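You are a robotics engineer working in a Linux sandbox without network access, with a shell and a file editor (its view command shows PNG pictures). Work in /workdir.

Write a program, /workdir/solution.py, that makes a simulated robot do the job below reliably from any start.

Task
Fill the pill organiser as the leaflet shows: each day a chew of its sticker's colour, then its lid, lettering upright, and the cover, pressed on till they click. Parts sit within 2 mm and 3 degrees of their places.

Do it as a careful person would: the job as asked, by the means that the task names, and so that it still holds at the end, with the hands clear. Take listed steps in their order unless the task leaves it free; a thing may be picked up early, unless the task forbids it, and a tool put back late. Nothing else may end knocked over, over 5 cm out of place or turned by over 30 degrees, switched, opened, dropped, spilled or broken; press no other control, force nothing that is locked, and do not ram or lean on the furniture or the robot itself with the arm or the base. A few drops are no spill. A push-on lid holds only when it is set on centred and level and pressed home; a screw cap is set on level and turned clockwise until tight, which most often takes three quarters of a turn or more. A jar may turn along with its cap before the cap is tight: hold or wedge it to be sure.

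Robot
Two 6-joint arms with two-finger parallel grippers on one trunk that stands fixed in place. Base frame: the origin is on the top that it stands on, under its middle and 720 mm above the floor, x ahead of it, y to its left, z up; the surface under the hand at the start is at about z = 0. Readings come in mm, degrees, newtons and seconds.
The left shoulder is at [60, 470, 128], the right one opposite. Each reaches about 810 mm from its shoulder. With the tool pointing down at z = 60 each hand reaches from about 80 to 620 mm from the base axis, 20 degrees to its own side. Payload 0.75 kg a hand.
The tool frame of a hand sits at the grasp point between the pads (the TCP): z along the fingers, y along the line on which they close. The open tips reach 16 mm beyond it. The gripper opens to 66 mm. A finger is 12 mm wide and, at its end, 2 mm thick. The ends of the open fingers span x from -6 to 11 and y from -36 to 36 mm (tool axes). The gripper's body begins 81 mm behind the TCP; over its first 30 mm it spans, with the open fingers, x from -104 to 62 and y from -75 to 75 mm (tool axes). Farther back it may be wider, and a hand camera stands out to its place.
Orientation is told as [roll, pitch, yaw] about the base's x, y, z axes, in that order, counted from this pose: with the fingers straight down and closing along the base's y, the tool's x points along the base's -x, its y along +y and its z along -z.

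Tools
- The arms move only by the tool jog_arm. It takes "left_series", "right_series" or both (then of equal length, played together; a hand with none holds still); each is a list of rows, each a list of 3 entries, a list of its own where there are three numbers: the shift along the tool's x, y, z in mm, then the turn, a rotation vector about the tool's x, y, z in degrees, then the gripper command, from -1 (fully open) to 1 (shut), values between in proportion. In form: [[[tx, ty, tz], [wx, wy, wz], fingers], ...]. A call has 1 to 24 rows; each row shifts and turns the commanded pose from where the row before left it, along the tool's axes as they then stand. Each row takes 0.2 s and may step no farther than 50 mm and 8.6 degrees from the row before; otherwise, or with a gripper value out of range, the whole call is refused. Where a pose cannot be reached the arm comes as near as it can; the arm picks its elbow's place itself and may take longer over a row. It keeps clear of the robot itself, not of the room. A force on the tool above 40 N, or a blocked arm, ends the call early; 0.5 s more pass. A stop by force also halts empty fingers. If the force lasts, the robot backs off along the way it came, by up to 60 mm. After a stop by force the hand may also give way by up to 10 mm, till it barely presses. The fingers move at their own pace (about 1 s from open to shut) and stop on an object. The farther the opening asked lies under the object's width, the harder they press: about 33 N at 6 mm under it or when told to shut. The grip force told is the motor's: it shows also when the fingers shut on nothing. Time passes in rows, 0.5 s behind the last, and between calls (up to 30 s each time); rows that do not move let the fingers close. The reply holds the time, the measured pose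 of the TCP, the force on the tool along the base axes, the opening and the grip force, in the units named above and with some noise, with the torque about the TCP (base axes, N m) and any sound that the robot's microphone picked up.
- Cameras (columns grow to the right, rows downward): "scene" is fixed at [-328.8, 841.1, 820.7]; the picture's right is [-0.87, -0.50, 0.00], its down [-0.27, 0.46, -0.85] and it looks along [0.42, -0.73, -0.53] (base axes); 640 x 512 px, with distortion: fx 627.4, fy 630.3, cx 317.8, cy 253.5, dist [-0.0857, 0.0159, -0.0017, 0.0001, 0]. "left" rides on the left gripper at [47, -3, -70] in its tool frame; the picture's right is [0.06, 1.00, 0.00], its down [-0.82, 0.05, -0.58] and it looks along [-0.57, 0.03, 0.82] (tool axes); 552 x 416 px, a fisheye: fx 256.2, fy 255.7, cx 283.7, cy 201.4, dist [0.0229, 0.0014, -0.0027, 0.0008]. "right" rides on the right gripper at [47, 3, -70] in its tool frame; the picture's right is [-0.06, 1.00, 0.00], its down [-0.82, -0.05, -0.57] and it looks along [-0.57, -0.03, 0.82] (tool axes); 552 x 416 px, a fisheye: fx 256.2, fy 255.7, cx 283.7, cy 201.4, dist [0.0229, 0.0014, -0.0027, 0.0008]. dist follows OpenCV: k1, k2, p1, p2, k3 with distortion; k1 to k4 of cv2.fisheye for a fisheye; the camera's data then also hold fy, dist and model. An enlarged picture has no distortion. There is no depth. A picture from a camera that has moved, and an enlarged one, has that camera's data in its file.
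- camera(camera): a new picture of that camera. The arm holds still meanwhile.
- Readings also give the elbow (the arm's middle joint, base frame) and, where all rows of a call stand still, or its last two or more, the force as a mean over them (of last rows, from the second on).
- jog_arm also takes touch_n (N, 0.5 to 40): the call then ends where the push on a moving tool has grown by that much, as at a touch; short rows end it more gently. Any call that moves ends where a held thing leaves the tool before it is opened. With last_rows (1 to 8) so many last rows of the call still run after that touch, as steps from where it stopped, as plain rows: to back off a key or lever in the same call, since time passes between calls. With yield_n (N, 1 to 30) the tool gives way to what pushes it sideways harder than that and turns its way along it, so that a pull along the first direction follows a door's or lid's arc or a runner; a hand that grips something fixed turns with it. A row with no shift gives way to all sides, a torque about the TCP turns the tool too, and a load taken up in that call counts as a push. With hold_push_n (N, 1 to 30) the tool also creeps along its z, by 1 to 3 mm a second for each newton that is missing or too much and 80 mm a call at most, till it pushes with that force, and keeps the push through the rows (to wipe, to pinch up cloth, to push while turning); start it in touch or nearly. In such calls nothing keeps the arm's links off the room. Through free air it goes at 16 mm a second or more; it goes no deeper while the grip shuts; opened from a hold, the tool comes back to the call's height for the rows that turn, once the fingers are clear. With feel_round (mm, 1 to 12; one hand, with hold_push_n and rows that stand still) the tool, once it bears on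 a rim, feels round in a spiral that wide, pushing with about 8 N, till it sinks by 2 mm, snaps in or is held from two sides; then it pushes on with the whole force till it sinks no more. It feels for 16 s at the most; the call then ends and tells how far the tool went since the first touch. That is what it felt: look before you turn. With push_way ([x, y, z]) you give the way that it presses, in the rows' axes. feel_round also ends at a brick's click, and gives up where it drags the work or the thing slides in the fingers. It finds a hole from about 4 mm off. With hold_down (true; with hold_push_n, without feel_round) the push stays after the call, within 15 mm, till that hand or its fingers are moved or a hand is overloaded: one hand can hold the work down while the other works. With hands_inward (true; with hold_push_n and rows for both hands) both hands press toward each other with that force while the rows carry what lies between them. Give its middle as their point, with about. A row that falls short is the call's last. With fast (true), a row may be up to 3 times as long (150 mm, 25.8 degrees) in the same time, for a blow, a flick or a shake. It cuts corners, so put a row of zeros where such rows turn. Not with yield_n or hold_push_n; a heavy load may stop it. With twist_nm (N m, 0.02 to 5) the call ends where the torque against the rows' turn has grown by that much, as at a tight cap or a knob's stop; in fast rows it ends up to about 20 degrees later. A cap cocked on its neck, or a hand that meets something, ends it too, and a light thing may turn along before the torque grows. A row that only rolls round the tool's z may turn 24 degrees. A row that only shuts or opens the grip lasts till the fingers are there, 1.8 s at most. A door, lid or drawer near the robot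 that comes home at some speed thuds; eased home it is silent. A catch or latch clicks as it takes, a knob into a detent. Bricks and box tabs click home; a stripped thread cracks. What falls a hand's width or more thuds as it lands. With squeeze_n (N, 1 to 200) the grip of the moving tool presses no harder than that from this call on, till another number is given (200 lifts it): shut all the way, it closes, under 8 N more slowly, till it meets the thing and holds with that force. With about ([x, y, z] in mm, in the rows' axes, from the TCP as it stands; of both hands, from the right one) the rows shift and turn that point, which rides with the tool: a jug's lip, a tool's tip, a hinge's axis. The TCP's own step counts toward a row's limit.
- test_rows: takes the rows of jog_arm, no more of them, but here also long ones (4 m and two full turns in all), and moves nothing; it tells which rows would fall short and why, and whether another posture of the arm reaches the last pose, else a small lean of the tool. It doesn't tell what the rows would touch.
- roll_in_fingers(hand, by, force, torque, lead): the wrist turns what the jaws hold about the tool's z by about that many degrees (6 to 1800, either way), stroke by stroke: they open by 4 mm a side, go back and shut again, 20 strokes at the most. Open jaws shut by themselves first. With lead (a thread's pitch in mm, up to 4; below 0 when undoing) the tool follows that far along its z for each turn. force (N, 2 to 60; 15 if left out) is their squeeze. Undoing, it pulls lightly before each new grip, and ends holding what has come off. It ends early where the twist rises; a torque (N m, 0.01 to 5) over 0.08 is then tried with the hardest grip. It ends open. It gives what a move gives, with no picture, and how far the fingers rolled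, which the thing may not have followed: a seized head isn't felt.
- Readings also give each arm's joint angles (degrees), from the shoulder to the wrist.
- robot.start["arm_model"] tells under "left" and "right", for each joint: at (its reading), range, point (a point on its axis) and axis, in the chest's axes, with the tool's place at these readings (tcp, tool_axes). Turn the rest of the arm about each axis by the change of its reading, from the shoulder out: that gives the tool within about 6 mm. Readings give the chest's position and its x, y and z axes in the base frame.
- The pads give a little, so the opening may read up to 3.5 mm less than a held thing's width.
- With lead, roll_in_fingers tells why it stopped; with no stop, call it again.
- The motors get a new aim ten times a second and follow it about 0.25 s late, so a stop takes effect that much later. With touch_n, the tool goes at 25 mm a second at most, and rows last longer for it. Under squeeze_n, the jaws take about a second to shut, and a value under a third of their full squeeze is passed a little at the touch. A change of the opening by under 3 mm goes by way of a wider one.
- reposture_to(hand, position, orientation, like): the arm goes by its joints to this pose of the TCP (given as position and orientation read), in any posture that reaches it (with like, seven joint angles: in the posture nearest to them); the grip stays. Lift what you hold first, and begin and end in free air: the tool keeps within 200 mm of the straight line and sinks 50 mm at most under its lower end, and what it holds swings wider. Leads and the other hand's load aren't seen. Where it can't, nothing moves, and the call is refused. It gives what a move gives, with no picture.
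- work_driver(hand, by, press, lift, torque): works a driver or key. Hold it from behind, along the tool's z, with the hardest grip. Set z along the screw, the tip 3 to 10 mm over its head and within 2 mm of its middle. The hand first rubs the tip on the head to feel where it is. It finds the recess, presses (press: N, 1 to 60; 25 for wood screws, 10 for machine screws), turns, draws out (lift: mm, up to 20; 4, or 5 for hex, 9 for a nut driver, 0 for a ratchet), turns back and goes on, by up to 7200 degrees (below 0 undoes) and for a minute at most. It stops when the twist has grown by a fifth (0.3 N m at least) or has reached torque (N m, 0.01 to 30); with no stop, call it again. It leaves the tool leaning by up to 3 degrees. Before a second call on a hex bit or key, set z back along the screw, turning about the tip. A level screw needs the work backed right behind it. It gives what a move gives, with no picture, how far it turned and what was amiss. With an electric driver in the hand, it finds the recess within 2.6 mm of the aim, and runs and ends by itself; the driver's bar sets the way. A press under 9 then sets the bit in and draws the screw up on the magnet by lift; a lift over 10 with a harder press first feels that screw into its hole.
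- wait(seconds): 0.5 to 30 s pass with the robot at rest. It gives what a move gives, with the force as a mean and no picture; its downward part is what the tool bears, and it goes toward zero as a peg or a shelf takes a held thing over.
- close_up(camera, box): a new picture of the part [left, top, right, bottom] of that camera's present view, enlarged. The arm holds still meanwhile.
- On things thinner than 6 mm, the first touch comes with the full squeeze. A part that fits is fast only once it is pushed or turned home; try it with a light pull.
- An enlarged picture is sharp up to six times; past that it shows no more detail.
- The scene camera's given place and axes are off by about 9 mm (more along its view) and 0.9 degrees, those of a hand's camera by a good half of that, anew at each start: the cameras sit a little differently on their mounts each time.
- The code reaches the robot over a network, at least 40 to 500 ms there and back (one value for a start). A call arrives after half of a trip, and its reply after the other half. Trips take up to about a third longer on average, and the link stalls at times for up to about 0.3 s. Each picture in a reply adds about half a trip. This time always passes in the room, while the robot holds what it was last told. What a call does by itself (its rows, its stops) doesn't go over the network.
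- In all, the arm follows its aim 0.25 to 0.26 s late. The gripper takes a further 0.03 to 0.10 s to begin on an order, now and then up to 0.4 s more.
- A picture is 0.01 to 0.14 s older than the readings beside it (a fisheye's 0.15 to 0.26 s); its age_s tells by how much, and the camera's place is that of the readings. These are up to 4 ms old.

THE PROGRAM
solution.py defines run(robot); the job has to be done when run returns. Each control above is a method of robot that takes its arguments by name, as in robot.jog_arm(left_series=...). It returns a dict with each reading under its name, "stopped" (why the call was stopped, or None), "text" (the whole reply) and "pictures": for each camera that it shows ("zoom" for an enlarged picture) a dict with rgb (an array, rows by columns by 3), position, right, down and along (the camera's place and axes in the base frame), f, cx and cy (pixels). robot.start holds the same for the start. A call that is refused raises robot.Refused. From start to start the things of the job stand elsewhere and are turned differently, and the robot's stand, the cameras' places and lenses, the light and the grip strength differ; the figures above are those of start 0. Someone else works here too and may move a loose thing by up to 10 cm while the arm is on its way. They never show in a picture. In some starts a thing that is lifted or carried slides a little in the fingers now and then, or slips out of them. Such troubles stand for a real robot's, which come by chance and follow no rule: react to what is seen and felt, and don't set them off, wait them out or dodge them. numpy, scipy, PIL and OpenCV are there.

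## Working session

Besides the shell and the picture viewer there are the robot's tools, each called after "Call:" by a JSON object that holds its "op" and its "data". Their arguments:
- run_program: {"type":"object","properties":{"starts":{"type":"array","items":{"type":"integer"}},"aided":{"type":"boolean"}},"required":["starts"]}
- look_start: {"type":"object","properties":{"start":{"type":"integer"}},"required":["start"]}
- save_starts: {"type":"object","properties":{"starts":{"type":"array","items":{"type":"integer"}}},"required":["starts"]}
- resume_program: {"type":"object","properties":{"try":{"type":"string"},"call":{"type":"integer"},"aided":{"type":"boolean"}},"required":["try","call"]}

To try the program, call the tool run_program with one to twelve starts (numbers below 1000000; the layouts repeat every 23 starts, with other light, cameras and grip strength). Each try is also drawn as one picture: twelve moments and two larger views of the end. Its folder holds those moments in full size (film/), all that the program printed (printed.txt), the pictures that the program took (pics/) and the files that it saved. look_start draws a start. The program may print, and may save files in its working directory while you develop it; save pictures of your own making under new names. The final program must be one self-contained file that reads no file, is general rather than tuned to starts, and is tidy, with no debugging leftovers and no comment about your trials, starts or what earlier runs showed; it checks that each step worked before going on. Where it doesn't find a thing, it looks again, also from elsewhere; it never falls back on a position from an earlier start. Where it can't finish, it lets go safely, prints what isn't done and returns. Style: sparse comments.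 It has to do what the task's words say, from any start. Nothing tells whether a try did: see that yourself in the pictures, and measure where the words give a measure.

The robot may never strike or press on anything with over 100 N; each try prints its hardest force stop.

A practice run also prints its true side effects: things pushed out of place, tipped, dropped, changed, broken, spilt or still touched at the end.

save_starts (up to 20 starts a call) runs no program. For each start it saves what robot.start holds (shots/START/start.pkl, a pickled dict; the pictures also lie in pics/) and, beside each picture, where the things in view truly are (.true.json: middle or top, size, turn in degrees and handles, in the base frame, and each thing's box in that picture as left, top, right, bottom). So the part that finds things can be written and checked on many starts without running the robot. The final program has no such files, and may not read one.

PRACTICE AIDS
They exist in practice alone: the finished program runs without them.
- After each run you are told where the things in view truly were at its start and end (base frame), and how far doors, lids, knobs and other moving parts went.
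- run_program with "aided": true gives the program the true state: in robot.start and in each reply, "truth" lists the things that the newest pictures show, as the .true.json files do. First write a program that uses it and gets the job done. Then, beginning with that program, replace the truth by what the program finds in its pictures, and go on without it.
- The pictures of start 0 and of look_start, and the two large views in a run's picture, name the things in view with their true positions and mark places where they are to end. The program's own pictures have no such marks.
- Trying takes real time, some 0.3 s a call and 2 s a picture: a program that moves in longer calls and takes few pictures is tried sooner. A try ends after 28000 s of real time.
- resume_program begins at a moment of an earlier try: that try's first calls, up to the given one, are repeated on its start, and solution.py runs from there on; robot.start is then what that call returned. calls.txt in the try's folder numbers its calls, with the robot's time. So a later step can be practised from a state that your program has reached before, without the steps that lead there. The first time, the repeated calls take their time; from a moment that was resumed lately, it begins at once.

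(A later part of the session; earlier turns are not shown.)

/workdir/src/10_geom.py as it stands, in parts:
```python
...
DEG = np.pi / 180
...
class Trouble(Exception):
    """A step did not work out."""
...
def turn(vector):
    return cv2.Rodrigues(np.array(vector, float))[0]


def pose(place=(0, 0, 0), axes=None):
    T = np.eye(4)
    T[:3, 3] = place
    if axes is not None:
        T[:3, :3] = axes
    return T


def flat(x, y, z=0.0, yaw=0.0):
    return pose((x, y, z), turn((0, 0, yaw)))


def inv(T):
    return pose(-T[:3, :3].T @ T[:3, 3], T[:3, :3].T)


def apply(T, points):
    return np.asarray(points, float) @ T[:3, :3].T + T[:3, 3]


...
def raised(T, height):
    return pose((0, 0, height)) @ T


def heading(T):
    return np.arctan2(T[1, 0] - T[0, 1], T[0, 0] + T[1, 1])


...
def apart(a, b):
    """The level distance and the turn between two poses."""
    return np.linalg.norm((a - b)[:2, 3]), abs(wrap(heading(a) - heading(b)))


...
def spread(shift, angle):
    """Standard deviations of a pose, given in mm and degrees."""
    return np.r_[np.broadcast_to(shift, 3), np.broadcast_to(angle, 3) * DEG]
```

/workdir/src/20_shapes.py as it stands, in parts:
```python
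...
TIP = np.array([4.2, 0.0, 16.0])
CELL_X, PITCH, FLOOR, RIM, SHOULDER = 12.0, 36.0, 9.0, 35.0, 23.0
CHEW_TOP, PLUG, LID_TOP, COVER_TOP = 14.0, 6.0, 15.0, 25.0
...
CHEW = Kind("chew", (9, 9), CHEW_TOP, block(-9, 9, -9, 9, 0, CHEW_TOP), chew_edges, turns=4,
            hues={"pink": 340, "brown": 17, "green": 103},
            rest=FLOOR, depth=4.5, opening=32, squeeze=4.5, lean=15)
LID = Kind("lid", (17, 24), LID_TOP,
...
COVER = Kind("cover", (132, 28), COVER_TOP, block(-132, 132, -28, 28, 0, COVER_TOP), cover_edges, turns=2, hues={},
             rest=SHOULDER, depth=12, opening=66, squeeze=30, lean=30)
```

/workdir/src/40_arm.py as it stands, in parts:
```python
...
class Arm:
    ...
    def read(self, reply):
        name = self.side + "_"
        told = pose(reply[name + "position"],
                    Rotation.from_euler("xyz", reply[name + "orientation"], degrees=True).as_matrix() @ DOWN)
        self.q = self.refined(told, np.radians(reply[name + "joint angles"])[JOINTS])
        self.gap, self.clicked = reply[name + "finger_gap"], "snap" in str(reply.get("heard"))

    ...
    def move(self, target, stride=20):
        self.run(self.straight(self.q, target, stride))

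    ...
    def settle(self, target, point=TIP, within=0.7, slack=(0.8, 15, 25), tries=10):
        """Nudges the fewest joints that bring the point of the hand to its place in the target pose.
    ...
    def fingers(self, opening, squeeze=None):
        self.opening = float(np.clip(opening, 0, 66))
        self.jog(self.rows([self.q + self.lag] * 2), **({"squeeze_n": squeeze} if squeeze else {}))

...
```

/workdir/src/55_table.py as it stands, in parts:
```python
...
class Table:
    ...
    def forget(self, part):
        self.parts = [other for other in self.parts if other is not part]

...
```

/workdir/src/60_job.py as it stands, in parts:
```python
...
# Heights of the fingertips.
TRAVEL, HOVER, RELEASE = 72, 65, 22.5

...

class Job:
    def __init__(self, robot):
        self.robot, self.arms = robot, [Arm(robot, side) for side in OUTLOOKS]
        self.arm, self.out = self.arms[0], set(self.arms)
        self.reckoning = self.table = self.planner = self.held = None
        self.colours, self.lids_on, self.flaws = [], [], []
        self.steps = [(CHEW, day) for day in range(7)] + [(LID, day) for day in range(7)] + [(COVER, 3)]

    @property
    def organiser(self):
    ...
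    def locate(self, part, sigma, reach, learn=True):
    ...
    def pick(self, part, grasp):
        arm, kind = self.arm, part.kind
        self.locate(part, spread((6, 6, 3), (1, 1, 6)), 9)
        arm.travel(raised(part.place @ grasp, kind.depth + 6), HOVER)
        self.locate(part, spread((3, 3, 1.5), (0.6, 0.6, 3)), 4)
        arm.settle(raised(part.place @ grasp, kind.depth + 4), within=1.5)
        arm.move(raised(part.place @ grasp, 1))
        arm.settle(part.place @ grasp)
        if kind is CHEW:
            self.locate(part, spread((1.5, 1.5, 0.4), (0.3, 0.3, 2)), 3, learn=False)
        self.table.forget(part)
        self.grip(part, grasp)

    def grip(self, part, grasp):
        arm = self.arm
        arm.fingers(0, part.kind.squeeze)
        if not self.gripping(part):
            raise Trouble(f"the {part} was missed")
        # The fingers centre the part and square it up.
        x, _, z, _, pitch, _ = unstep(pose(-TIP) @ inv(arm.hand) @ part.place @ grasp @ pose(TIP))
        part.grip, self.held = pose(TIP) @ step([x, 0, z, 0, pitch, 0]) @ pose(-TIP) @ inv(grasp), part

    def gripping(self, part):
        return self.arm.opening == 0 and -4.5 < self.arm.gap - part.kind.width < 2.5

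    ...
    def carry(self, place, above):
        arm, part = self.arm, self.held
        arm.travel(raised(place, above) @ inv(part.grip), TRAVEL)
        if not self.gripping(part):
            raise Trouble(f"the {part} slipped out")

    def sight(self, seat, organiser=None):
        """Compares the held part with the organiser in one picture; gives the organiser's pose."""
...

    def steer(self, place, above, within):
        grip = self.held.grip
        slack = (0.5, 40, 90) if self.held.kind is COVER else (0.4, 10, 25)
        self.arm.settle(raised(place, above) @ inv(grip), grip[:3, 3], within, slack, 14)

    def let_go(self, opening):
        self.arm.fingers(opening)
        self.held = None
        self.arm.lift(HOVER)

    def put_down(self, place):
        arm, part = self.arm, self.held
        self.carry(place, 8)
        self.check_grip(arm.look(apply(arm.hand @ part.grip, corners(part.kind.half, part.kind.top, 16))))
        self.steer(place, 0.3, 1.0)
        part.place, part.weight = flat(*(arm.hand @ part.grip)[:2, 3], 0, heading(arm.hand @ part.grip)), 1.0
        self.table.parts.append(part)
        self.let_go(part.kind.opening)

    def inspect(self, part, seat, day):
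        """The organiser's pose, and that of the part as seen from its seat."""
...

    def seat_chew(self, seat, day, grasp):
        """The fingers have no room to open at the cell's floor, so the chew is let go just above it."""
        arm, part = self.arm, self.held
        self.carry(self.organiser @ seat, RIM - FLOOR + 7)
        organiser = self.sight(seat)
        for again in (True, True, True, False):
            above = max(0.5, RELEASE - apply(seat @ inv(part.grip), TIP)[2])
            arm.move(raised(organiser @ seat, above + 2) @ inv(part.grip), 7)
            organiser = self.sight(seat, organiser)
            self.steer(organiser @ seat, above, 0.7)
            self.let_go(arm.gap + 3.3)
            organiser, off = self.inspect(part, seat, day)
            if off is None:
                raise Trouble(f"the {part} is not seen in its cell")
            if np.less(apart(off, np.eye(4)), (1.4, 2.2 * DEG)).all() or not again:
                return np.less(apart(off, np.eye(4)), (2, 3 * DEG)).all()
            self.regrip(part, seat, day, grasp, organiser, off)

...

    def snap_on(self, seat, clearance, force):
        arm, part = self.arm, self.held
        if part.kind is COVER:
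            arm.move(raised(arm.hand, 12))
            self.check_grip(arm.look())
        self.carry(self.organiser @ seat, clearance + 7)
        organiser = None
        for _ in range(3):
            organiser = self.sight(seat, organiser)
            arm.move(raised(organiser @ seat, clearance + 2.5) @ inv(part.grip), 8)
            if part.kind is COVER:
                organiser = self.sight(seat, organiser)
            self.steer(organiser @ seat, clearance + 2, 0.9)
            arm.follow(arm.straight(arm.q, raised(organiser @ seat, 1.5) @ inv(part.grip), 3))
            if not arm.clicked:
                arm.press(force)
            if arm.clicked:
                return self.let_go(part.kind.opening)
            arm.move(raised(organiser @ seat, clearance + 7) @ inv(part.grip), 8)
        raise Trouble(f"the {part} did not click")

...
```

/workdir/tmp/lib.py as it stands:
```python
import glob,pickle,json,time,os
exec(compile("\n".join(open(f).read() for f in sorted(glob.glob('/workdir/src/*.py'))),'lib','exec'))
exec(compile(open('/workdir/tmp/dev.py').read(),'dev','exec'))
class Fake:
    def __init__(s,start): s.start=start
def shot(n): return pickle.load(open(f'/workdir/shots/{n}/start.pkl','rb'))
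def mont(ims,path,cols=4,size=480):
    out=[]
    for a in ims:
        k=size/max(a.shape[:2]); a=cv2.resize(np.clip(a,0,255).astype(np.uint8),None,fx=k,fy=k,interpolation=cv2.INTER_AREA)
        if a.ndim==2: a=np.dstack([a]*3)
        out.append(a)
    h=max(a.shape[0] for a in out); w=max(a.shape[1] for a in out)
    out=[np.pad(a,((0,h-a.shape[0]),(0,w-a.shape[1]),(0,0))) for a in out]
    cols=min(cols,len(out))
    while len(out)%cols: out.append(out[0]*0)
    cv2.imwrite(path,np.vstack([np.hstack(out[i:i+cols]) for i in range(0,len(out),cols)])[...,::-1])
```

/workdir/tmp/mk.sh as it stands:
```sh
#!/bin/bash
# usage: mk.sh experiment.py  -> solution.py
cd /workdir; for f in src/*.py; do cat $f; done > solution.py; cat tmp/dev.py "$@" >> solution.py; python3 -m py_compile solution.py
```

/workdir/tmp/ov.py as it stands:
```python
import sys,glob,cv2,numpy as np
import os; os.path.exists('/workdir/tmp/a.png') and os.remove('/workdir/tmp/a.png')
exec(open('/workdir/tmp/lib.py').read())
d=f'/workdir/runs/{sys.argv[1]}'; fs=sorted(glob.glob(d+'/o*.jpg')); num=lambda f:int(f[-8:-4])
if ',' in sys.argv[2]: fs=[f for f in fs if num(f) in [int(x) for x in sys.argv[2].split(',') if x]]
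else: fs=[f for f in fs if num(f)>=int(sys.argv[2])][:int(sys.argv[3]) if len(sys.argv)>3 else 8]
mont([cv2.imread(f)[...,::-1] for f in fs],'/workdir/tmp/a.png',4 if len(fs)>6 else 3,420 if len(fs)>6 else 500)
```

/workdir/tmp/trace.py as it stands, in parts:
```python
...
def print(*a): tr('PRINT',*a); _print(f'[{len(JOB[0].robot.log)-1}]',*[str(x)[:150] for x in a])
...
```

```bash
cd /workdir && python3 - <<'E'
p='src/60_job.py'; s=open(p).read()
s=s.replace("TRAVEL, HOVER, RELEASE = 72, 65, 22.5","TRAVEL, HOVER = 72, 65")
old=s[s.index("        arm.move(raised(part.place @ grasp, 1))\n"):s.index("    def grip(self")]
new='''        arm.move(raised(part.place @ grasp, 1))
        for again in (True, True, False):
            arm.settle(part.place @ grasp)
            if kind is CHEW:
                self.locate(part, spread((1.5, 1.5, 0.4), (0.3, 0.3, 2)), 3, learn=False)
            self.grip(part, grasp)
            x, _, z = (grasp @ part.grip)[:3, 3]
            if not again or np.hypot(x / 2, z) < 0.3 * kind.depth:
                return self.table.forget(part)
            self.held = None
            arm.fingers(kind.opening)

'''
s=s.replace(old,new)
s=s.replace('''        if not self.gripping(part):
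            raise Trouble(f"the {part} was missed")''','''        if not self.gripping(part):
            self.table.forget(part)
            raise Trouble(f"the {part} was missed")''')
s=s.replace('''    def steer(self, place, above, within):
        grip = self.held.grip
        slack = (0.5, 40, 90) if self.held.kind is COVER else (0.4, 10, 25)
        self.arm.settle(raised(place, above) @ inv(grip), grip[:3, 3], within, slack, 14)
''','''    def steer(self, place, above, within, tries=14):
        grip = self.held.grip
        slack = (0.5, 40, 90) if self.held.kind is COVER else (0.5 if above else 1, 10, 25)
        self.arm.settle(raised(place, above) @ inv(grip), grip[:3, 3], within, slack, tries)
''')
s=s.replace('''        self.steer(place, 0.3, 1.0)
''','''        self.steer(place, 2, 1.5)
        self.steer(place, 0, 1.0, 3)
''')
old=s[s.index("    def seat_chew(self"):s.index("    def snap_on(self")]
new='''    def set_chew(self, seat, organiser):
        """Brings the chew to rest on the cell's floor before the fingers open, as even a short fall makes it bounce."""
        arm, part = self.arm, self.held
        for _ in range(5):
            self.steer(organiser @ seat, 1.8, 0.7, 8)
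            self.steer(organiser @ seat, 0, 0.8, 2)
            organiser = self.sight(seat, organiser)
            off = inv(organiser @ seat) @ arm.hand @ part.grip
            if off[2, 3] < 0.8 and near_seat(off, 0.5):
                break
        self.let_go(arm.gap + 3.2)

    def seat_chew(self, seat, day, grasp):
        arm, part = self.arm, self.held
        self.carry(self.organiser @ seat, RIM - FLOOR + 7)
        organiser = self.sight(seat)
        arm.move(raised(organiser @ seat, 6) @ inv(part.grip), 7)
        self.set_chew(seat, self.sight(seat, organiser))
        for again in (True, True, True, False):
            organiser, off = self.inspect(part, seat, day)
            if off is None or near_seat(off, 0.9) or not again:
                return off is not None and near_seat(off, 1)
            if organiser := self.regrip(part, seat, day, grasp, organiser, off):
                self.set_chew(seat, organiser[0])
            else:
                self.let_go(arm.opening)

    def regrip(self, part, seat, day, grasp, organiser, off):
        """Takes the chew again in its cell. The hand leans toward the cell's middle, to clear the rim."""
        arm = self.arm

        def hand(above):
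            side = off[1, 3]
            tips = pose((0, -np.clip(side / 4, -0.5, 0.5), CHEW_TOP - CHEW.depth + above))
            lean = pose(axes=turn((np.clip(side / 28, -0.2, 0.2), 0, 0)))
            return organiser @ seat @ flat(*off[:2, 3], 0, heading(off)) @ tips @ lean @ pose((0, 0, CHEW.depth - CHEW_TOP)) @ grasp

        arm.fingers(CHEW.width + 4.4)
        arm.move(hand(10), 8)
        organiser, off = self.inspect(part, seat, day)
        if off is None:
            return None
        arm.settle(hand(6.5), within=0.6)
        arm.settle(hand(3), within=0.8, tries=2)
        arm.settle(hand(0.3), within=0.8, tries=2)
        part.place = organiser @ seat @ off
        if apply(inv(part.place) @ arm.hand, TIP)[2] > CHEW_TOP - 2.3:
            return None
        self.grip(part, grasp)
        return [organiser]

'''
s=s.replace(old,new)
s=s.replace('''class Job:
''','''def near_seat(off, share):
    """Whether a part is within this share of what is allowed."""
    return np.less(apart(off, np.eye(4)), (2 * share, 3 * DEG * share)).all()


class Job:
''')
open(p,'w').write(s)
p='src/20_shapes.py'; s=open(p).read()
s=s.replace("rest=FLOOR, depth=4.5,","rest=FLOOR, depth=4,")
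open(p,'w').write(s)
E
cat > tmp/t27.py <<'E'
import sys,re,glob,numpy as np
np.set_printoptions(precision=2,suppress=True)
g=lambda s:np.array([float(x) for x in re.findall(r'\[([^][]*)\]',s)[1].split()])
A=[]
for f in sorted(glob.glob(f'/workdir/runs/{sys.argv[1]}*/trace.txt')):
    L=open(f).read().split('\n'); last=None; n=0
    for i,l in enumerate(L):
        if 'on seat' in l: last=g(l); n+=1
        if 'PLAN' in l: n=0
        if 'fingers' in l: mv=g(l); fl=l
        if 'SEEN' in l and 'chew' in l and 'None' not in l.split('truth')[0] and last is not None:
            s=g(l); A.append(np.r_[last[[0,1,2,5]],s[[0,1,5]],n]); d=(s-last)[[0,1,5]]
            if np.hypot(*s[:2])>float(sys.argv[2]) or abs(s[5])>2: print(f.split('/')[-2],l.split()[0],'before',last[[0,1,2,5]],'after',s[[0,1,5]],'hand',mv[:3],'gap',fl.split()[4],n)
            last=None
A=np.array(A); print(len(A),'mean',A.mean(0),'\nstd',A.std(0),'\nshift mean',(A[:,4:7]-A[:,[0,1,3]]).mean(0),'std',(A[:,4:7]-A[:,[0,1,3]]).std(0),'dist pct',np.percentile(np.hypot(A[:,4],A[:,5]),[50,90,100]))
E
tmp/mk.sh tmp/trace.py; rm -rf runs/00* runs/01[0-5]* runs/017* runs/018* runs/019*
```

```text
(no output)
```

Call:
{"op": "run_program", "data": {"starts": [23,24,25,26,27,35]}}

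```text
start 23: the program ran to its end; ended at 1092 s after 627 calls; force stops 0; side effects: none; picture: runs/023_start23/film.png
truly, at the start (base frame, mm): calcium chew middle [345.0, 181.0, 7.0], turned -69.0 degrees; iron chew middle [140.0, 135.0, 7.0], turned -126.0 degrees; calcium chew middle [183.0, -38.0, 7.0], turned -140.0 degrees; zinc chew middle [352.0, 103.0, 7.0], turned -167.0 degrees; iron chew middle [348.0, 287.0, 7.0], turned -123.0 degrees; calcium chew middle [226.0, 66.0, 7.0], turned 55.0 degrees; zinc chew middle [80.0, -60.0, 7.0], turned -177.0 degrees; monday lid middle [256.0, -294.0, 8.0], turned 91.0 degrees; tuesday lid middle [434.0, -341.0, 8.0], turned -75.0 degrees; wednesday lid middle [562.0, -344.0, 8.0], turned 71.0 degrees; thursday lid middle [157.0, -145.0, 8.0], turned 151.0 degrees; friday lid middle [350.0, -343.0, 8.0], turned 74.0 degrees; saturday lid middle [256.0, -513.0, 8.0], turned 51.0 degrees; sunday lid middle [232.0, -186.0, 8.0], turned -5.0 degrees; organiser cover middle [452.0, -57.0, 13.0], turned -78.0 degrees; pill organiser middle [318.0, -90.0, 20.0], turned -90.0 degrees
truly, at the end (base frame, mm): calcium chew middle [330.0, 18.0, 16.0], turned 90.0 degrees; zinc chew middle [333.0, -196.0, 16.0], turned 1.0 degrees; iron chew middle [330.0, -18.0, 16.0], turned 90.0 degrees; monday lid middle [329.0, 18.0, 37.0], turned -90.0 degrees; tuesday lid middle [330.0, -18.0, 37.0], turned -89.0 degrees; wednesday lid middle [330.0, -54.0, 37.0], turned -90.0 degrees; thursday lid middle [330.0, -90.0, 37.0], turned -89.0 degrees; friday lid middle [330.0, -126.0, 37.0], turned -89.0 degrees; saturday lid middle [331.0, -162.0, 37.0], turned -90.0 degrees; sunday lid middle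 [331.0, -198.0, 37.0], turned -90.0 degrees; organiser cover middle [330.0, -90.0, 35.0], turned -89.0 degrees; price ticket middle [230.0, 392.0, 29.0], turned -90.0 degrees; lane divider middle [377.0, 407.0, 30.0], turned -90.0 degrees; lane divider middle [377.0, 443.0, 30.0], turned -90.0 degrees; lane divider middle [377.0, 371.0, 30.0], turned -90.0 degrees; lane divider middle [377.0, 479.0, 30.0], turned -90.0 degrees
c0:0.2/0.0 c1:0.4/0.3 c2:0.2/0.6 c3:0.1/0.1 c4:0.1/1.8 c5:2.6/0.0 c5:2.8/0.9 c5:0.7/0.1 c6:1.7/0.4 left 0 calls 628 clock 1092.1 real 1534

start 24: the program ran to its end; ended at 1170 s after 746 calls; force stops 0; side effects: none; picture: runs/023_start24/film.png
truly, at the start (base frame, mm): calcium chew middle [414.0, 141.0, 7.0], turned 129.0 degrees; iron chew middle [479.0, 79.0, 7.0], turned -35.0 degrees; calcium chew middle [250.0, 106.0, 7.0], turned 116.0 degrees; zinc chew middle [328.0, 137.0, 7.0], turned -13.0 degrees; iron chew middle [298.0, 90.0, 7.0], turned 137.0 degrees; calcium chew middle [164.0, 64.0, 7.0], turned -97.0 degrees; zinc chew middle [283.0, 249.0, 7.0], turned -161.0 degrees; monday lid middle [516.0, -401.0, 8.0], turned 30.0 degrees; tuesday lid middle [203.0, -277.0, 8.0], turned 90.0 degrees; wednesday lid middle [403.0, -488.0, 8.0], turned -127.0 degrees; thursday lid middle [366.0, -322.0, 8.0], turned 23.0 degrees; friday lid middle [122.0, -92.0, 8.0], turned -55.0 degrees; saturday lid middle [264.0, -370.0, 8.0], turned -128.0 degrees; sunday lid middle [188.0, -446.0, 8.0], turned -122.0 degrees; organiser cover middle [463.0, -138.0, 13.0], turned -82.0 degrees; pill organiser middle [318.0, -90.0, 20.0], turned -90.0 degrees
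truly, at the end (base frame, mm): calcium chew middle [329.0, 19.0, 16.0], turned -2.0 degrees; zinc chew middle [330.0, -197.0, 16.0], turned 0.0 degrees; iron chew middle [330.0, -16.0, 16.0], turned 2.0 degrees; calcium chew middle [330.0, -55.0, 16.0], turned -90.0 degrees; monday lid middle [330.0, 19.0, 37.0], turned -90.0 degrees; tuesday lid middle [330.0, -17.0, 37.0], turned -90.0 degrees; wednesday lid middle [330.0, -53.0, 37.0], turned -90.0 degrees; thursday lid middle [330.0, -89.0, 37.0], turned -90.0 degrees; friday lid middle [331.0, -125.0, 37.0], turned -90.0 degrees; saturday lid middle [331.0, -161.0, 37.0], turned -90.0 degrees; sunday lid middle [188.0, -446.0, 8.0], turned -122.0 degrees; organiser cover middle [463.0, -138.0, 13.0], turned -82.0 degrees; lane divider middle [377.0, 443.0, 30.0], turned -90.0 degrees; price ticket middle [230.0, 392.0, 29.0], turned -90.0 degrees; lane divider middle [377.0, 407.0, 30.0], turned -90.0 degrees; price ticket middle [230.0, 480.0, 29.0], turned -90.0 degrees
[224] the green chew has shifted in the fingers
[254] the organiser is not seen well enough
[286] the organiser is not seen well enough
[745] Stopped: no way of holding the part works
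c0:1.0/1.0 c1:0.7/0.7 c2:1.1/1.7 c3:0.4/0.1 c4:1.0/0.8 c5:0.5/1.9 c6:1.4/0.2 left 2 calls 747 clock 1170.1 real 1587

start 25: the program ran to its end; ended at 738 s after 469 calls; force stops 0; side effects: lane ticket iron tipped; lane ticket iron was pushed out of place; week chew is still touched; picture: runs/023_start25/film.png
truly, at the start (base frame, mm): calcium chew middle [246.0, 137.0, 7.0], turned -3.0 degrees; iron chew middle [294.0, 158.0, 7.0], turned -96.0 degrees; calcium chew middle [308.0, 197.0, 7.0], turned 26.0 degrees; zinc chew middle [339.0, 330.0, 7.0], turned 6.0 degrees; iron chew middle [236.0, -122.0, 7.0], turned -12.0 degrees; calcium chew middle [514.0, -148.0, 7.0], turned -178.0 degrees; zinc chew middle [185.0, 18.0, 7.0], turned -40.0 degrees; monday lid middle [367.0, -299.0, 8.0], turned 111.0 degrees; tuesday lid middle [402.0, -482.0, 8.0], turned 71.0 degrees; wednesday lid middle [455.0, -291.0, 8.0], turned -171.0 degrees; thursday lid middle [352.0, -405.0, 8.0], turned -37.0 degrees; friday lid middle [120.0, -287.0, 8.0], turned -179.0 degrees; saturday lid middle [186.0, -157.0, 8.0], turned -91.0 degrees; sunday lid middle [90.0, -170.0, 8.0], turned -12.0 degrees; organiser cover middle [426.0, -88.0, 13.0], turned -91.0 degrees; pill organiser middle [318.0, -40.0, 20.0], turned -90.0 degrees
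truly, at the end (base frame, mm): zinc chew middle [358.0, 318.0, 22.0], turned 86.0 degrees; iron chew middle [328.0, -77.0, 48.0], turned -90.0 degrees; calcium chew middle [514.0, -148.0, 7.0], turned -178.0 degrees; zinc chew middle [185.0, 18.0, 7.0], turned -40.0 degrees; monday lid middle [367.0, -299.0, 8.0], turned 111.0 degrees; tuesday lid middle [402.0, -482.0, 8.0], turned 71.0 degrees; wednesday lid middle [455.0, -291.0, 8.0], turned -171.0 degrees; thursday lid middle [352.0, -405.0, 8.0], turned -37.0 degrees; friday lid middle [120.0, -287.0, 8.0], turned -179.0 degrees; saturday lid middle [186.0, -157.0, 8.0], turned -91.0 degrees; sunday lid middle [90.0, -170.0, 8.0], turned -12.0 degrees; organiser cover middle [426.0, -88.0, 13.0], turned -91.0 degrees; lane divider middle [379.0, 421.0, 30.0], turned -90.0 degrees; price ticket middle [230.0, 471.0, 29.0], turned -90.0 degrees; lane divider middle [377.0, 457.0, 30.0], turned -90.0 degrees; lane divider middle [377.0, 493.0, 30.0], turned -90.0 degrees
[344] the organiser is not seen well enough
[369] the organiser is not seen well enough
[390] the organiser is not seen well enough
[413] the organiser is not seen well enough
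[437] the organiser is not seen well enough
[469] the organiser is not seen well enough
e "solution.py", line 1397, in sight
    raise Trouble("the organiser is not seen well enough")
<run_path>.Trouble: the organiser is not seen well enough

During handling of the above exception, another exception occurred:

Traceback (most recent call last):
  File "solution.py", line 1669, in run
    try: _run(R)
         ~~~~^^^
  File "solution.py", line 1570, in run
    job.work()
    ~~~~~~~~^^
  File "solution.py", line 1561, in work
    self.recover()
    ~~~~~~~~~~~~^^
  File "solution.py", line 1639, in _recover
    if NREC[0]>MAXREC: raise KeyboardInterrupt('too many troubles')
                       ^^^^^^^^^^^^^^^^^^^^^^^^^^^^^^^^^^^^^^^^^^^^
KeyboardInterrupt: too many troubles

c0:2.8/0.3 c0:2.7/0.2 c0:0.5/0.0 c1:0.4/0.2 c2:1.0/0.1 c3:2.4/0.2 c3:2.5/0.5 c3:? left 11 calls 470 clock 737.4 real 1178

start 26: the program did not end by itself; ended at 709 s after 492 calls; force stops 0; side effects: none; picture: runs/023_start26/film.png
truly, at the start (base frame, mm): calcium chew middle [474.0, 76.0, 7.0], turned -106.0 degrees; iron chew middle [278.0, 166.0, 7.0], turned 156.0 degrees; calcium chew middle [282.0, 105.0, 7.0], turned 42.0 degrees; zinc chew middle [195.0, 193.0, 7.0], turned 18.0 degrees; iron chew middle [118.0, 1.0, 7.0], turned 18.0 degrees; calcium chew middle [504.0, 22.0, 7.0], turned -105.0 degrees; zinc chew middle [208.0, -129.0, 7.0], turned 134.0 degrees; monday lid middle [287.0, -445.0, 8.0], turned 38.0 degrees; tuesday lid middle [278.0, -355.0, 8.0], turned 165.0 degrees; wednesday lid middle [153.0, -63.0, 8.0], turned 161.0 degrees; thursday lid middle [376.0, -288.0, 8.0], turned 21.0 degrees; friday lid middle [382.0, -420.0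, 8.0], turned -81.0 degrees; saturday lid middle [518.0, -270.0, 8.0], turned -88.0 degrees; sunday lid middle [195.0, -190.0, 8.0], turned -145.0 degrees; organiser cover middle [433.0, -96.0, 13.0], turned -95.0 degrees; pill organiser middle [318.0, -90.0, 20.0], turned -90.0 degrees
truly, at the end (base frame, mm): calcium chew middle [330.0, -52.0, 16.0], turned -90.0 degrees; iron chew middle [330.0, -16.0, 16.0], turned 1.0 degrees; calcium chew middle [329.0, 20.0, 16.0], turned 0.0 degrees; zinc chew middle [330.0, -196.0, 16.0], turned 180.0 degrees; iron chew middle [330.0, -125.0, 16.0], turned 90.0 degrees; calcium chew middle [329.0, -161.0, 16.0], turned 90.0 degrees; zinc chew middle [329.0, -89.0, 16.0], turned -90.0 degrees; monday lid middle [393.0, -111.0, 17.0], turned -7.0 degrees; tuesday lid middle [278.0, -355.0, 8.0], turned 165.0 degrees; wednesday lid middle [153.0, -63.0, 8.0], turned 161.0 degrees; thursday lid middle [376.0, -288.0, 8.0], turned 21.0 degrees; friday lid middle [382.0, -420.0, 8.0], turned -81.0 degrees; saturday lid middle [518.0, -270.0, 8.0], turned -88.0 degrees; sunday lid middle [195.0, -190.0, 8.0], turned -145.0 degrees; organiser cover middle [433.0, -96.0, 13.0], turned -95.0 degrees; lane divider middle [377.0, 371.0, 30.0], turned -90.0 degrees
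[450] the right arm was stopped: stopped in row 20 (right hand): the held thing left the tool; the commanded pose is now the measured one

start 27: the program ran to its end; ended at 738 s after 456 calls; force stops 0; side effects: none; picture: runs/023_start27/film.png
truly, at the start (base frame, mm): calcium chew middle [514.0, -114.0, 7.0], turned 87.0 degrees; iron chew middle [329.0, 243.0, 7.0], turned 84.0 degrees; calcium chew middle [133.0, 218.0, 7.0], turned 46.0 degrees; zinc chew middle [98.0, 8.0, 7.0], turned 39.0 degrees; iron chew middle [516.0, 91.0, 7.0], turned 157.0 degrees; calcium chew middle [362.0, 113.0, 7.0], turned -111.0 degrees; zinc chew middle [373.0, 232.0, 7.0], turned 35.0 degrees; monday lid middle [313.0, -415.0, 8.0], turned 71.0 degrees; tuesday lid middle [57.0, -342.0, 8.0], turned -156.0 degrees; wednesday lid middle [464.0, -286.0, 8.0], turned 86.0 degrees; thursday lid middle [427.0, -473.0, 8.0], turned 118.0 degrees; friday lid middle [210.0, -48.0, 8.0], turned -156.0 degrees; saturday lid middle [345.0, -299.0, 8.0], turned -173.0 degrees; sunday lid middle [191.0, -310.0, 8.0], turned -132.0 degrees; organiser cover middle [435.0, -68.0, 13.0], turned -84.0 degrees; pill organiser middle [318.0, -90.0, 20.0], turned -90.0 degrees
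truly, at the end (base frame, mm): calcium chew middle [331.0, -160.0, 16.0], turned 0.0 degrees; iron chew middle [331.0, -16.0, 16.0], turned -89.0 degrees; zinc chew middle [331.0, -89.0, 16.0], turned 90.0 degrees; iron chew middle [332.0, -124.0, 16.0], turned 0.0 degrees; calcium chew middle [331.0, -52.0, 16.0], turned 89.0 degrees; zinc chew middle [332.0, -197.0, 16.0], turned -91.0 degrees; monday lid middle [331.0, 19.0, 37.0], turned -90.0 degrees; tuesday lid middle [57.0, -342.0, 8.0], turned -156.0 degrees; wednesday lid middle [464.0, -286.0, 8.0], turned 86.0 degrees; thursday lid middle [427.0, -473.0, 8.0], turned 118.0 degrees; friday lid middle [210.0, -48.0, 8.0], turned -156.0 degrees; saturday lid middle [345.0, -299.0, 8.0], turned -173.0 degrees; sunday lid middle [191.0, -310.0, 8.0], turned -132.0 degrees; organiser cover middle [435.0, -68.0, 13.0], turned -84.0 degrees; price ticket middle [230.0, 392.0, 29.0], turned -90.0 degrees; lane divider middle [377.0, 407.0, 30.0], turned -90.0 degrees
[455] Stopped: no way of holding the part works
c0:1.4/0.1 c1:1.2/0.4 c2:0.1/0.3 c3:0.4/0.0 c4:1.0/0.2 c5:0.6/0.5 c6:0.8/1.2 left 7 calls 457 clock 737.8 real 1154

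start 35: the program ran to its end; ended at 521 s after 336 calls; force stops 0; side effects: week chew is still touched; week chew is still touched; picture: runs/023_start35/film.png
truly, at the start (base frame, mm): calcium chew middle [485.0, -35.0, 7.0], turned -35.0 degrees; iron chew middle [231.0, -191.0, 7.0], turned -112.0 degrees; calcium chew middle [479.0, 150.0, 7.0], turned 156.0 degrees; zinc chew middle [259.0, 152.0, 7.0], turned 116.0 degrees; iron chew middle [392.0, 125.0, 7.0], turned 86.0 degrees; calcium chew middle [186.0, 159.0, 7.0], turned -52.0 degrees; zinc chew middle [178.0, -117.0, 7.0], turned -145.0 degrees; monday lid middle [354.0, -439.0, 8.0], turned 15.0 degrees; tuesday lid middle [193.0, -461.0, 8.0], turned -69.0 degrees; wednesday lid middle [48.0, -275.0, 8.0], turned -40.0 degrees; thursday lid middle [195.0, -369.0, 8.0], turned 37.0 degrees; friday lid middle [411.0, -392.0, 8.0], turned -1.0 degrees; saturday lid middle [395.0, -305.0, 8.0], turned -14.0 degrees; sunday lid middle [164.0, -258.0, 8.0], turned -28.0 degrees; organiser cover middle [424.0, -82.0, 13.0], turned -90.0 degrees; pill organiser middle [318.0, -90.0, 20.0], turned -90.0 degrees
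truly, at the end (base frame, mm): calcium chew middle [485.0, -35.0, 7.0], turned -35.0 degrees; iron chew middle [231.0, -191.0, 7.0], turned -112.0 degrees; calcium chew middle [273.0, 433.0, 65.0], turned 166.0 degrees; zinc chew middle [259.0, 152.0, 7.0], turned 116.0 degrees; calcium chew middle [168.0, 423.0, 89.0], turned 78.0 degrees; zinc chew middle [329.0, -86.0, 48.0], turned -180.0 degrees; monday lid middle [354.0, -439.0, 8.0], turned 15.0 degrees; tuesday lid middle [193.0, -461.0, 8.0], turned -69.0 degrees; wednesday lid middle [48.0, -275.0, 8.0], turned -40.0 degrees; thursday lid middle [195.0, -369.0, 8.0], turned 37.0 degrees; friday lid middle [411.0, -392.0, 8.0], turned -1.0 degrees; saturday lid middle [395.0, -305.0, 8.0], turned -14.0 degrees; sunday lid middle [164.0, -258.0, 8.0], turned -28.0 degrees; organiser cover middle [424.0, -82.0, 13.0], turned -90.0 degrees; pill organiser middle [304.0, 424.0, 67.0], turned -4.0 degrees; price ticket middle [231.0, 392.0, 29.0], turned -90.0 degrees
[217] the organiser is not seen well enough
[241] the organiser is not seen well enough
[265] the organiser is not seen well enough
[289] the organiser is not seen well enough
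[313] the organiser is not seen well enough
[336] the organiser is not seen well enough
e "solution.py", line 1397, in sight
    raise Trouble("the organiser is not seen well enough")
<run_path>.Trouble: the organiser is not seen well enough

During handling of the above exception, another exception occurred:

Traceback (most recent call last):
  File "solution.py", line 1669, in run
    try: _run(R)
         ~~~~^^^
  File "solution.py", line 1570, in run
    job.work()
    ~~~~~~~~^^
  File "solution.py", line 1561, in work
    self.recover()
    ~~~~~~~~~~~~^^
  File "solution.py", line 1639, in _recover
    if NREC[0]>MAXREC: raise KeyboardInterrupt('too many troubles')
                       ^^^^^^^^^^^^^^^^^^^^^^^^^^^^^^^^^^^^^^^^^^^^
KeyboardInterrupt: too many troubles

c0:0.1/0.5 c1:0.8/0.2 c2:? left 12 calls 337 clock 520.4 real 910
```

```bash
cd /workdir && python3 tmp/t27.py 023 1.5; show(){ awk -F'[][]' -v a=$2 -v b=$3 '$2>=a && $2<=b' runs/$1/trace.txt | grep -v "org True" | cut -c1-120 | tr -s ' '; }; echo; n=$(grep -n "SEEN.*None" runs/023_start35/trace.txt | head -1 | cut -d: -f1); sed -n "$((n-16)),${n}p" runs/023_start35/trace.txt | cut -c1-120 | tr -s ' '; echo;  n=$(grep -n "SEEN.*None" runs/023_start25/trace.txt | head -1 | cut -d: -f1); sed -n "$((n-22)),${n}p" runs/023_start25/trace.txt | cut -c1-120 | tr -s ' '
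```

```text
023_start23 [291] before [ 1.7 -0.6  1.3  0.3] after [ 2.5 -0.8 -0. ] hand [-0.2 -0.2  0.1] gap 20.4 7
023_start23 [398] before [ 0.4 -0.9  1.4  0.3] after [ 1.1 -1.3  0.4] hand [-0.  -0.   0.2] gap 20.4 7

[174] letter 0.94 [ 0.9 0. 1.4 -0.2 -1. -0.4]
[174] letter 0.95 [ 0.5 0.1 2. -0.4 -1. -0.5]
[174] org True 0.71 459 [ 0.3 0.4 -0.1 0. -0.1 -0. ]
[174] on seat [ 0.7 0.2 2.4 0.6 -2.5 -0.3]
[182] settle 0.94
[184] settle 1.57
[185] letter 0.96 [ 0. 0.1 0.4 -0.5 -0.1 0.2]
[185] org True 0.68 418 [-0.5 0.6 -0.3 0.1 0. 0. ]
[185] on seat [ 0.9 0.3 2.1 0.7 -2.4 0.1]
[191] settle 0.59
[193] settle 2.11
[194] letter 0.96 [-0. -0.1 0.3 0.5 0.3 -0.2]
[194] org True 0.69 411 [ 0.3 -0.4 0.3 -0.1 -0. -0.1]
[194] on seat [-0.3 -0. 2.1 0.4 -1.4 0.2]
[195] fingers 20.8 gap 17.9 moved [ 0.1 0.1 -0.1 -0.1 0. 0. ] elbow 46
[197] org False 0.17 70 [-2.6 -0.2 -1.5 -0.1 0. -0.1]
[197] SEEN pink chew 2 None 

[292] settle 0.28
[294] settle 1.14
[295] letter 0.98 [-0.1 0.1 0.8 0.2 -0.9 0.1]
[295] org True 0.84 371 [-0. -0.1 0.2 0.1 0. -0. ]
[295] on seat [-0.8 -0.2 1.1 0.9 -0.3 0.1]
[296] settle 0.69
[298] settle 1.45
[299] letter 0.97 [-0.2 0. 0.6 0.3 0.4 -0.3]
[299] org True 0.83 366 [ 0. -0.1 -0. -0.1 -0. -0. ]
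[299] on seat [ 0.7 0.5 1.7 1.3 -0.4 -0.2]
[303] settle 0.31
[305] settle 1.12
[306] letter 0.97 [0.2 0. 0.4 0.4 0.2 0.2]
[306] org True 0.84 365 [ 0. -0. -0.1 0.1 0.1 0. ]
[306] on seat [-0.4 0. 1.5 1.5 0.2 0.2]
[307] settle 0.43
[309] settle 1.97
[310] letter 0.96 [ 0.1 -0. 0.1 0.2 -0.3 -0. ]
[310] org True 0.81 358 [ 0.2 -0.4 -0.1 -0.1 -0.1 0. ]
[310] on seat [-0.9 -0.3 1.4 1.4 -0.1 -0.1]
[311] fingers 20.8 gap 19.3 moved [ 0.3 -0.1 0. 0. 0.1 0.1] elbow 49
[313] org False 0.15 65 [ 0.5 -0.3 2.6 0.9 -0.1 0. ]
[313] SEEN green chew 3 None Traceback (most recent call last):
  File "/workdir/tmp/t27.py", line 10, in <module>
    if 'fingers' in l: mv=g(l); fl=l
                          ~^^^
  File "/workdir/tmp/t27.py", line 3, in <lambda>
    g=lambda s:np.array([float(x) for x in re.findall(r'\[([^][]*)\]',s)[1].split()])
                                           ~~~~~~~~~~~~~~~~~~~~~~~~~~~~~^^^
IndexError: list index out of range
```

```bash
cd /workdir && sed -i "s/if 'fingers' in l:/if ' gap ' in l:/" tmp/t27.py; python3 tmp/t27.py 023 1.7; cat > tmp/t28.py <<'E'
import sys,re,glob,numpy as np
g=lambda s:np.array([float(x) for x in re.findall(r'\[([^][]*)\]',s)[1].split()])
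for f in sorted(glob.glob(f'/workdir/runs/{sys.argv[1]}*/trace.txt')):
    L=open(f).read().split('\n'); o=''; z=0
    for i,l in enumerate(L):
        if 'PLAN' in l: o=f[-12:-10]+l.split()[0]+l.split()[4][0]+' '; on='chew' in l
        if ' grip ' in l: z=g(l)[2]; o+=f'G{z:.1f} '
        if 'letter' in l and 'letter' not in L[i+1]: z+=g(l)[2]
        if 'on seat' in l: o+=f'{g(l)[2]:.1f}({z:.1f}) '
        if ' gap ' in l and 'fingers 2' in l and on and 'on seat' in L[i-1]: print(o,'gap',l.split()[4]); o='   '
E
python3 tmp/t28.py 023
```

```text
023_start23 [291] before [ 1.7 -0.6  1.3  0.3] after [ 2.5 -0.8 -0. ] hand [-0.2 -0.2  0.1] gap 20.4 7
023_start23 [398] before [ 0.4 -0.9  1.4  0.3] after [ 1.1 -1.3  0.4] hand [-0.  -0.   0.2] gap 20.4 7
023_start25 [98] before [-1.6 -1.   1.4  0.1] after [-2.5 -1.3  0.3] hand [ 0.8 -0.4  0.1] gap 20.5 7
023_start25 [272] before [-2.2 -2.2  4.2  0.1] after [-1.2 -2.  -0.2] hand [-0.5  0.   0.1] gap 20.5 7
29 mean [-0.05 -0.15  0.99  0.   -0.03 -0.19 -0.22  5.59] 
std [0.92 0.59 1.   0.22 0.91 0.67 0.69 1.96] 
shift mean [ 0.02 -0.04 -0.22] std [0.65 0.36 0.66] dist pct [0.78 1.83 2.82]
23[43]l G-0.0 35.7(0.0) 1.7(-0.3) 1.4(0.6) 1.3(0.5) 1.6(1.2) 1.2(1.2) 1.1(1.3)  gap 20.7
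23[100]l G-0.2 33.4(0.1) 7.7(0.6) -0.4(0.6)  gap 20.7
23[127]r G-0.5 30.6(-0.7) 8.4(-0.7) 0.5(-0.9) 0.7(-0.7)  gap 20.7
23[165]r G-0.7 32.4(-0.4) 5.6(-0.6) 0.7(-0.4)  gap 20.7
23[194]r G-1.9 G0.6 33.6(0.7) 5.8(0.8) 0.6(0.8)  gap 20.4
23[240]r G-0.0 32.6(0.1) 3.5(0.1) 1.3(-0.2) 1.5(-0.1) 1.2(-0.2) 1.9(0.1) 1.3(0.3)  gap 20.4
   G-0.2 1.3(-0.1) 0.7(0.1)  gap 20.4
23[351]r G-0.3 31.8(0.0) 5.3(0.1) 1.3(0.1) 1.3(0.1) 1.6(0.4) 1.4(0.5) 1.4(0.4)  gap 20.4
24[43]l G-1.7 G0.5 28.4(0.8) 7.9(0.9) 1.2(1.0) 0.9(1.2) 1.0(1.3) -0.5(1.4) 1.2(1.6)  gap 20.7
24[101]l G-1.4 G-0.1 30.2(0.1) 4.7(0.4) 0.8(0.7) 1.0(1.1) 0.5(1.2)  gap 20.7
24[153]r G-0.0 35.2(-0.5) 5.7(-0.6) 0.2(-0.7) 0.3(-0.7) 0.3(-0.7)  gap 20.7
24[294]r G-0.9 33.4(-0.6) 5.2(-0.3) 1.3(-0.4) -0.4(-0.6)  gap 20.7
24[365]r G-0.3 32.2(0.1) 5.7(0.6) 0.6(0.6)  gap 20.7
24[399]r G-0.7 30.9(-0.6) 5.7(-0.3) 1.4(-0.6) 0.5(-0.6) 0.8(-0.6)  gap 19.7
24[465]r G0.1 32.8(0.2) 6.5(0.5) 2.4(1.2) 1.3(2.0) 1.6(2.6) 1.5(3.1) 3.4(6.2)  gap 20.1
25[43]l G0.5 33.6(0.4) 6.4(0.5) 1.1(0.6) 1.0(0.4) 1.1(0.6) 0.9(0.4) 1.4(0.5)  gap 20.5
   G-0.1 1.2(0.3) 0.8(0.6) 0.4(0.4)  gap 20.7
25[128]l G-0.6 31.1(-0.6) 7.1(-0.3) 0.5(-0.1)  gap 20.5
25[156]l G0.8 33.3(0.8) 6.1(1.1) 2.1(1.0) 0.9(1.0) 2.7(1.1) 1.0(1.1) 1.0(1.2)  gap 20.5
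25[209]l G0.3 33.5(0.4) 3.8(0.4) 1.2(0.4) 2.7(0.8) 2.9(0.7) 3.9(0.5) 4.2(1.0)  gap 20.5
   G2.3 1.8(2.9) 1.1(3.7) 1.7(4.3) 1.5(4.7) 1.4(4.8)  gap 19.3
27[43]l G-0.1 33.5(-0.1) 5.4(0.2) 1.0(-0.0) 2.0(-0.0) 0.5(0.5) 2.2(0.8) 1.9(0.8)  gap 20.8
27[93]l G0.5 27.0(0.3) 5.9(0.0) 4.0(0.1) 2.7(0.3) -0.2(0.5)  gap 20.8
27[143]l G-0.8 39.4(-0.7) 2.1(-0.9) 0.5(-0.6)  gap 20.8
27[176]r G0.3 34.1(0.3) 3.7(0.3) 1.0(0.6) 0.9(0.5) 0.7(0.6) 0.3(0.7)  gap 20.5
27[240]r G-0.2 32.9(0.0) 4.7(-0.3) 0.8(0.1) 1.1(0.2) 1.4(0.6) 1.2(0.4) 1.1(0.3)  gap 20.8
27[283]r G-1.0 33.3(-0.8) 6.6(-0.5) 1.4(-0.5) 1.5(-0.4) 1.7(-0.3) 2.0(-0.1) 2.3(0.2)  gap 20.1
27[348]r G0.2 33.1(0.3) 6.2(0.5) 0.3(0.4) 0.1(0.4)  gap 20.5
35[43]l G0.3 31.4(0.6) 8.4(1.1) 1.5(1.7) 1.6(1.8) 1.8(2.0) 2.0(2.2) 2.1(2.9)  gap 20.7
35[98]l G0.0 32.8(0.5) 5.6(0.6) 0.6(0.7)  gap 20.7
35[128]l G0.5 40.9(0.2) 2.0(0.7) 2.2(2.4) 3.7(4.1) 2.4(6.1) 2.1(6.5) 2.1(6.8)  gap 17.9
```

```bash
cd /workdir && ls runs/023_start26 | head; tail -5 runs/023_start26/printed.txt; tail -4 runs/023_start26/calls.txt | cut -c1-200; for r in 24 27; do grep -E "PLAN|REFUSED" runs/023_start$r/trace.txt | tail -80 | head -16 | cut -c1-170 | tr -s ' '; echo; done; awk -F'[][]' '$2>=220 && $2<=226 || $2==254 || $2==286' runs/023_start24/trace.txt | cut -c1-120 | tr -s ' '; python3 tmp/ov.py 023_start24 224,254,286,
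```

```text
calls.txt
film
film.png
pics
printed.txt
solution.py
[450] the right arm was stopped: stopped in row 20 (right hand): the held thing left the tool; the commanded pose is now the measured one
489 704.7 s camera
490 704.8 s test_rows
491 709.0 s jog_arm
492 709.0 s camera
[705] PLAN Sunday lid right (180, 30) [ 178.8 -447.6 -122. ] -> [180. 0. 0. 0.]
[706] REFUSED right right hand would fall short: row 14, 15, 16, 17 (row 14: the arm would meet the robot's body; short by 4.0 mm and 0.0 de
[706] PLAN Sunday lid right (180, 22) [ 178.8 -447.6 -122. ] -> [ 324.7 -199.4 29. -90.5]
[707] REFUSED right right hand would fall short: row 14, 15, 16, 17 (row 14: the arm would meet the robot's body; short by 5.0 mm and 0.0 de
[707] PLAN Sunday lid right (0, -30) [ 178.8 -447.6 -122. ] -> [180. 0. 0. 0.]
[708] REFUSED right right hand would fall short: row 19, 20 (row 19: the arm would meet the robot's body; short by 10.0 mm and 0.0 degrees; 
[708] PLAN Sunday lid right (0, -22) [ 178.8 -447.6 -122. ] -> [ 324.7 -199.4 29. -90.5]
[709] REFUSED right right hand would fall short: row 19, 20 (row 19: the arm would meet the robot's body; short by 13.0 mm and 0.0 degrees; 
[709] PLAN Sunday lid right (180, 15) [ 178.8 -447.6 -122. ] -> [ 324.7 -199.4 29. -90.5]
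[710] REFUSED right right hand would fall short: row 15, 16, 17, 18 (row 15: the arm would meet the robot's body; short by 7.0 mm and 0.0 de
[710] PLAN Sunday lid right (0, -15) [ 178.8 -447.6 -122. ] -> [ 324.7 -199.4 29. -90.5]
[711] REFUSED right right hand would fall short: row 19, 20 (row 19: the arm would meet the robot's body; short by 14.0 mm and 0.0 degrees; 
[711] PLAN Sunday lid right (180, 8) [ 178.8 -447.6 -122. ] -> [ 324.7 -199.4 29. -90.5]
[712] REFUSED right right hand would fall short: row 15, 16, 17, 18 (row 15: the arm would meet the robot's body; short by 7.0 mm and 0.0 de
[712] PLAN Sunday lid right (0, -8) [ 178.8 -447.6 -122. ] -> [ 324.7 -199.4 29. -90.5]
[713] REFUSED right right hand would fall short: row 19, 20 (row 19: the arm would meet the robot's body; short by 17.0 mm and 0.0 degrees; 

[415] PLAN Tuesday lid right (180, 30) [ 65.4 -343.8 -156.8] -> [120. -20. 0. 0.]
[416] REFUSED right right hand would fall short: row 13, 14 (row 13: the arm would meet the robot's body; short by 17.0 mm and 0.0 degrees; 
[416] PLAN Tuesday lid right (0, -30) [ 65.4 -343.8 -156.8] -> [120. -20. 0. 0.]
[417] REFUSED right right hand would fall short: row 17, 18 (row 17: the arm would meet the robot's body; short by 18.0 mm and 0.0 degrees; 
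[417] PLAN Tuesday lid right (180, 22) [ 65.4 -343.8 -156.8] -> [120. -20. 0. 0.]
[418] REFUSED right right hand would fall short: row 12, 13 (row 12: the arm would meet the robot's body; short by 19.0 mm and 0.0 degrees; 
[418] PLAN Tuesday lid right (0, -22) [ 65.4 -343.8 -156.8] -> [120. -20. 0. 0.]
[419] REFUSED right right hand would fall short: row 16, 17 (row 16: the arm would meet the robot's body; short by 18.0 mm and 0.0 degrees; 
[419] PLAN Tuesday lid right (180, 15) [ 65.4 -343.8 -156.8] -> [335.6 -16.5 29. -89.6]
[420] REFUSED right right hand would fall short: row 12, 13 (row 12: the arm would meet the robot's body; short by 22.0 mm and 0.0 degrees; 
[420] PLAN Tuesday lid right (0, -15) [ 65.4 -343.8 -156.8] -> [335.6 -16.5 29. -89.6]
[421] REFUSED right right hand would fall short: row 16, 17 (row 16: the arm would meet the robot's body; short by 19.0 mm and 0.0 degrees; 
[421] PLAN Tuesday lid right (180, 8) [ 65.4 -343.8 -156.8] -> [335.6 -16.5 29. -89.6]
[422] REFUSED right right hand would fall short: row 12, 13 (row 12: the arm would meet the robot's body; short by 23.0 mm and 0.0 degrees; 
[422] PLAN Tuesday lid right (0, -8) [ 65.4 -343.8 -156.8] -> [335.6 -16.5 29. -89.6]
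[423] REFUSED right right hand would fall short: row 16, 17 (row 16: the arm would meet the robot's body; short by 22.0 mm and 0.0 degrees; 

[220] fingers 0.0 gap 17.7 moved [-0.3 0.8 -0. -0.2 0. 0.1] elbow 119
[220] grip green chew 17.7 [ 0. 0. -0.2 0. -0.3 0. ]
[222] letter 0.99 [ 0.3 -0. -0. -0.2 0.1 -0. ]
[222] org True 0.67 372 [ 0.8 -0.8 -0.6 -0.5 0. -0.1]
[222] on seat [ 1.4 -3.5 43.7 0.3 0.3 -0.6]
[224] letter 0.14 [ 1.6 -0.6 1.4 -0.1 0. 0.1]
[224] measure green chew 0.36 24 [-0.2 -0. -0.2 0. 0.1 -0. ]
[224] PRINT the green chew has shifted in the fingers
[226] letter 1.00 [-0.1 -0. -0.1 -0.2 -0.1 -0.1]
[254] letter 0.99 [ 0. -0.2 0.1 -0.7 -0.1 -0. ]
[254] org False 0.44 211 [ 1.5 -0.7 -0.3 -0.8 -0. 0.2]
[254] PRINT the organiser is not seen well enough
[286] letter 0.99 [-0. 0.3 0.2 0.2 -0.6 -0.6]
[286] org False 0.42 205 [ 1.6 -0.3 -0.2 -0.7 -0.1 -0.1]
[286] PRINT the organiser is not seen well enough
```

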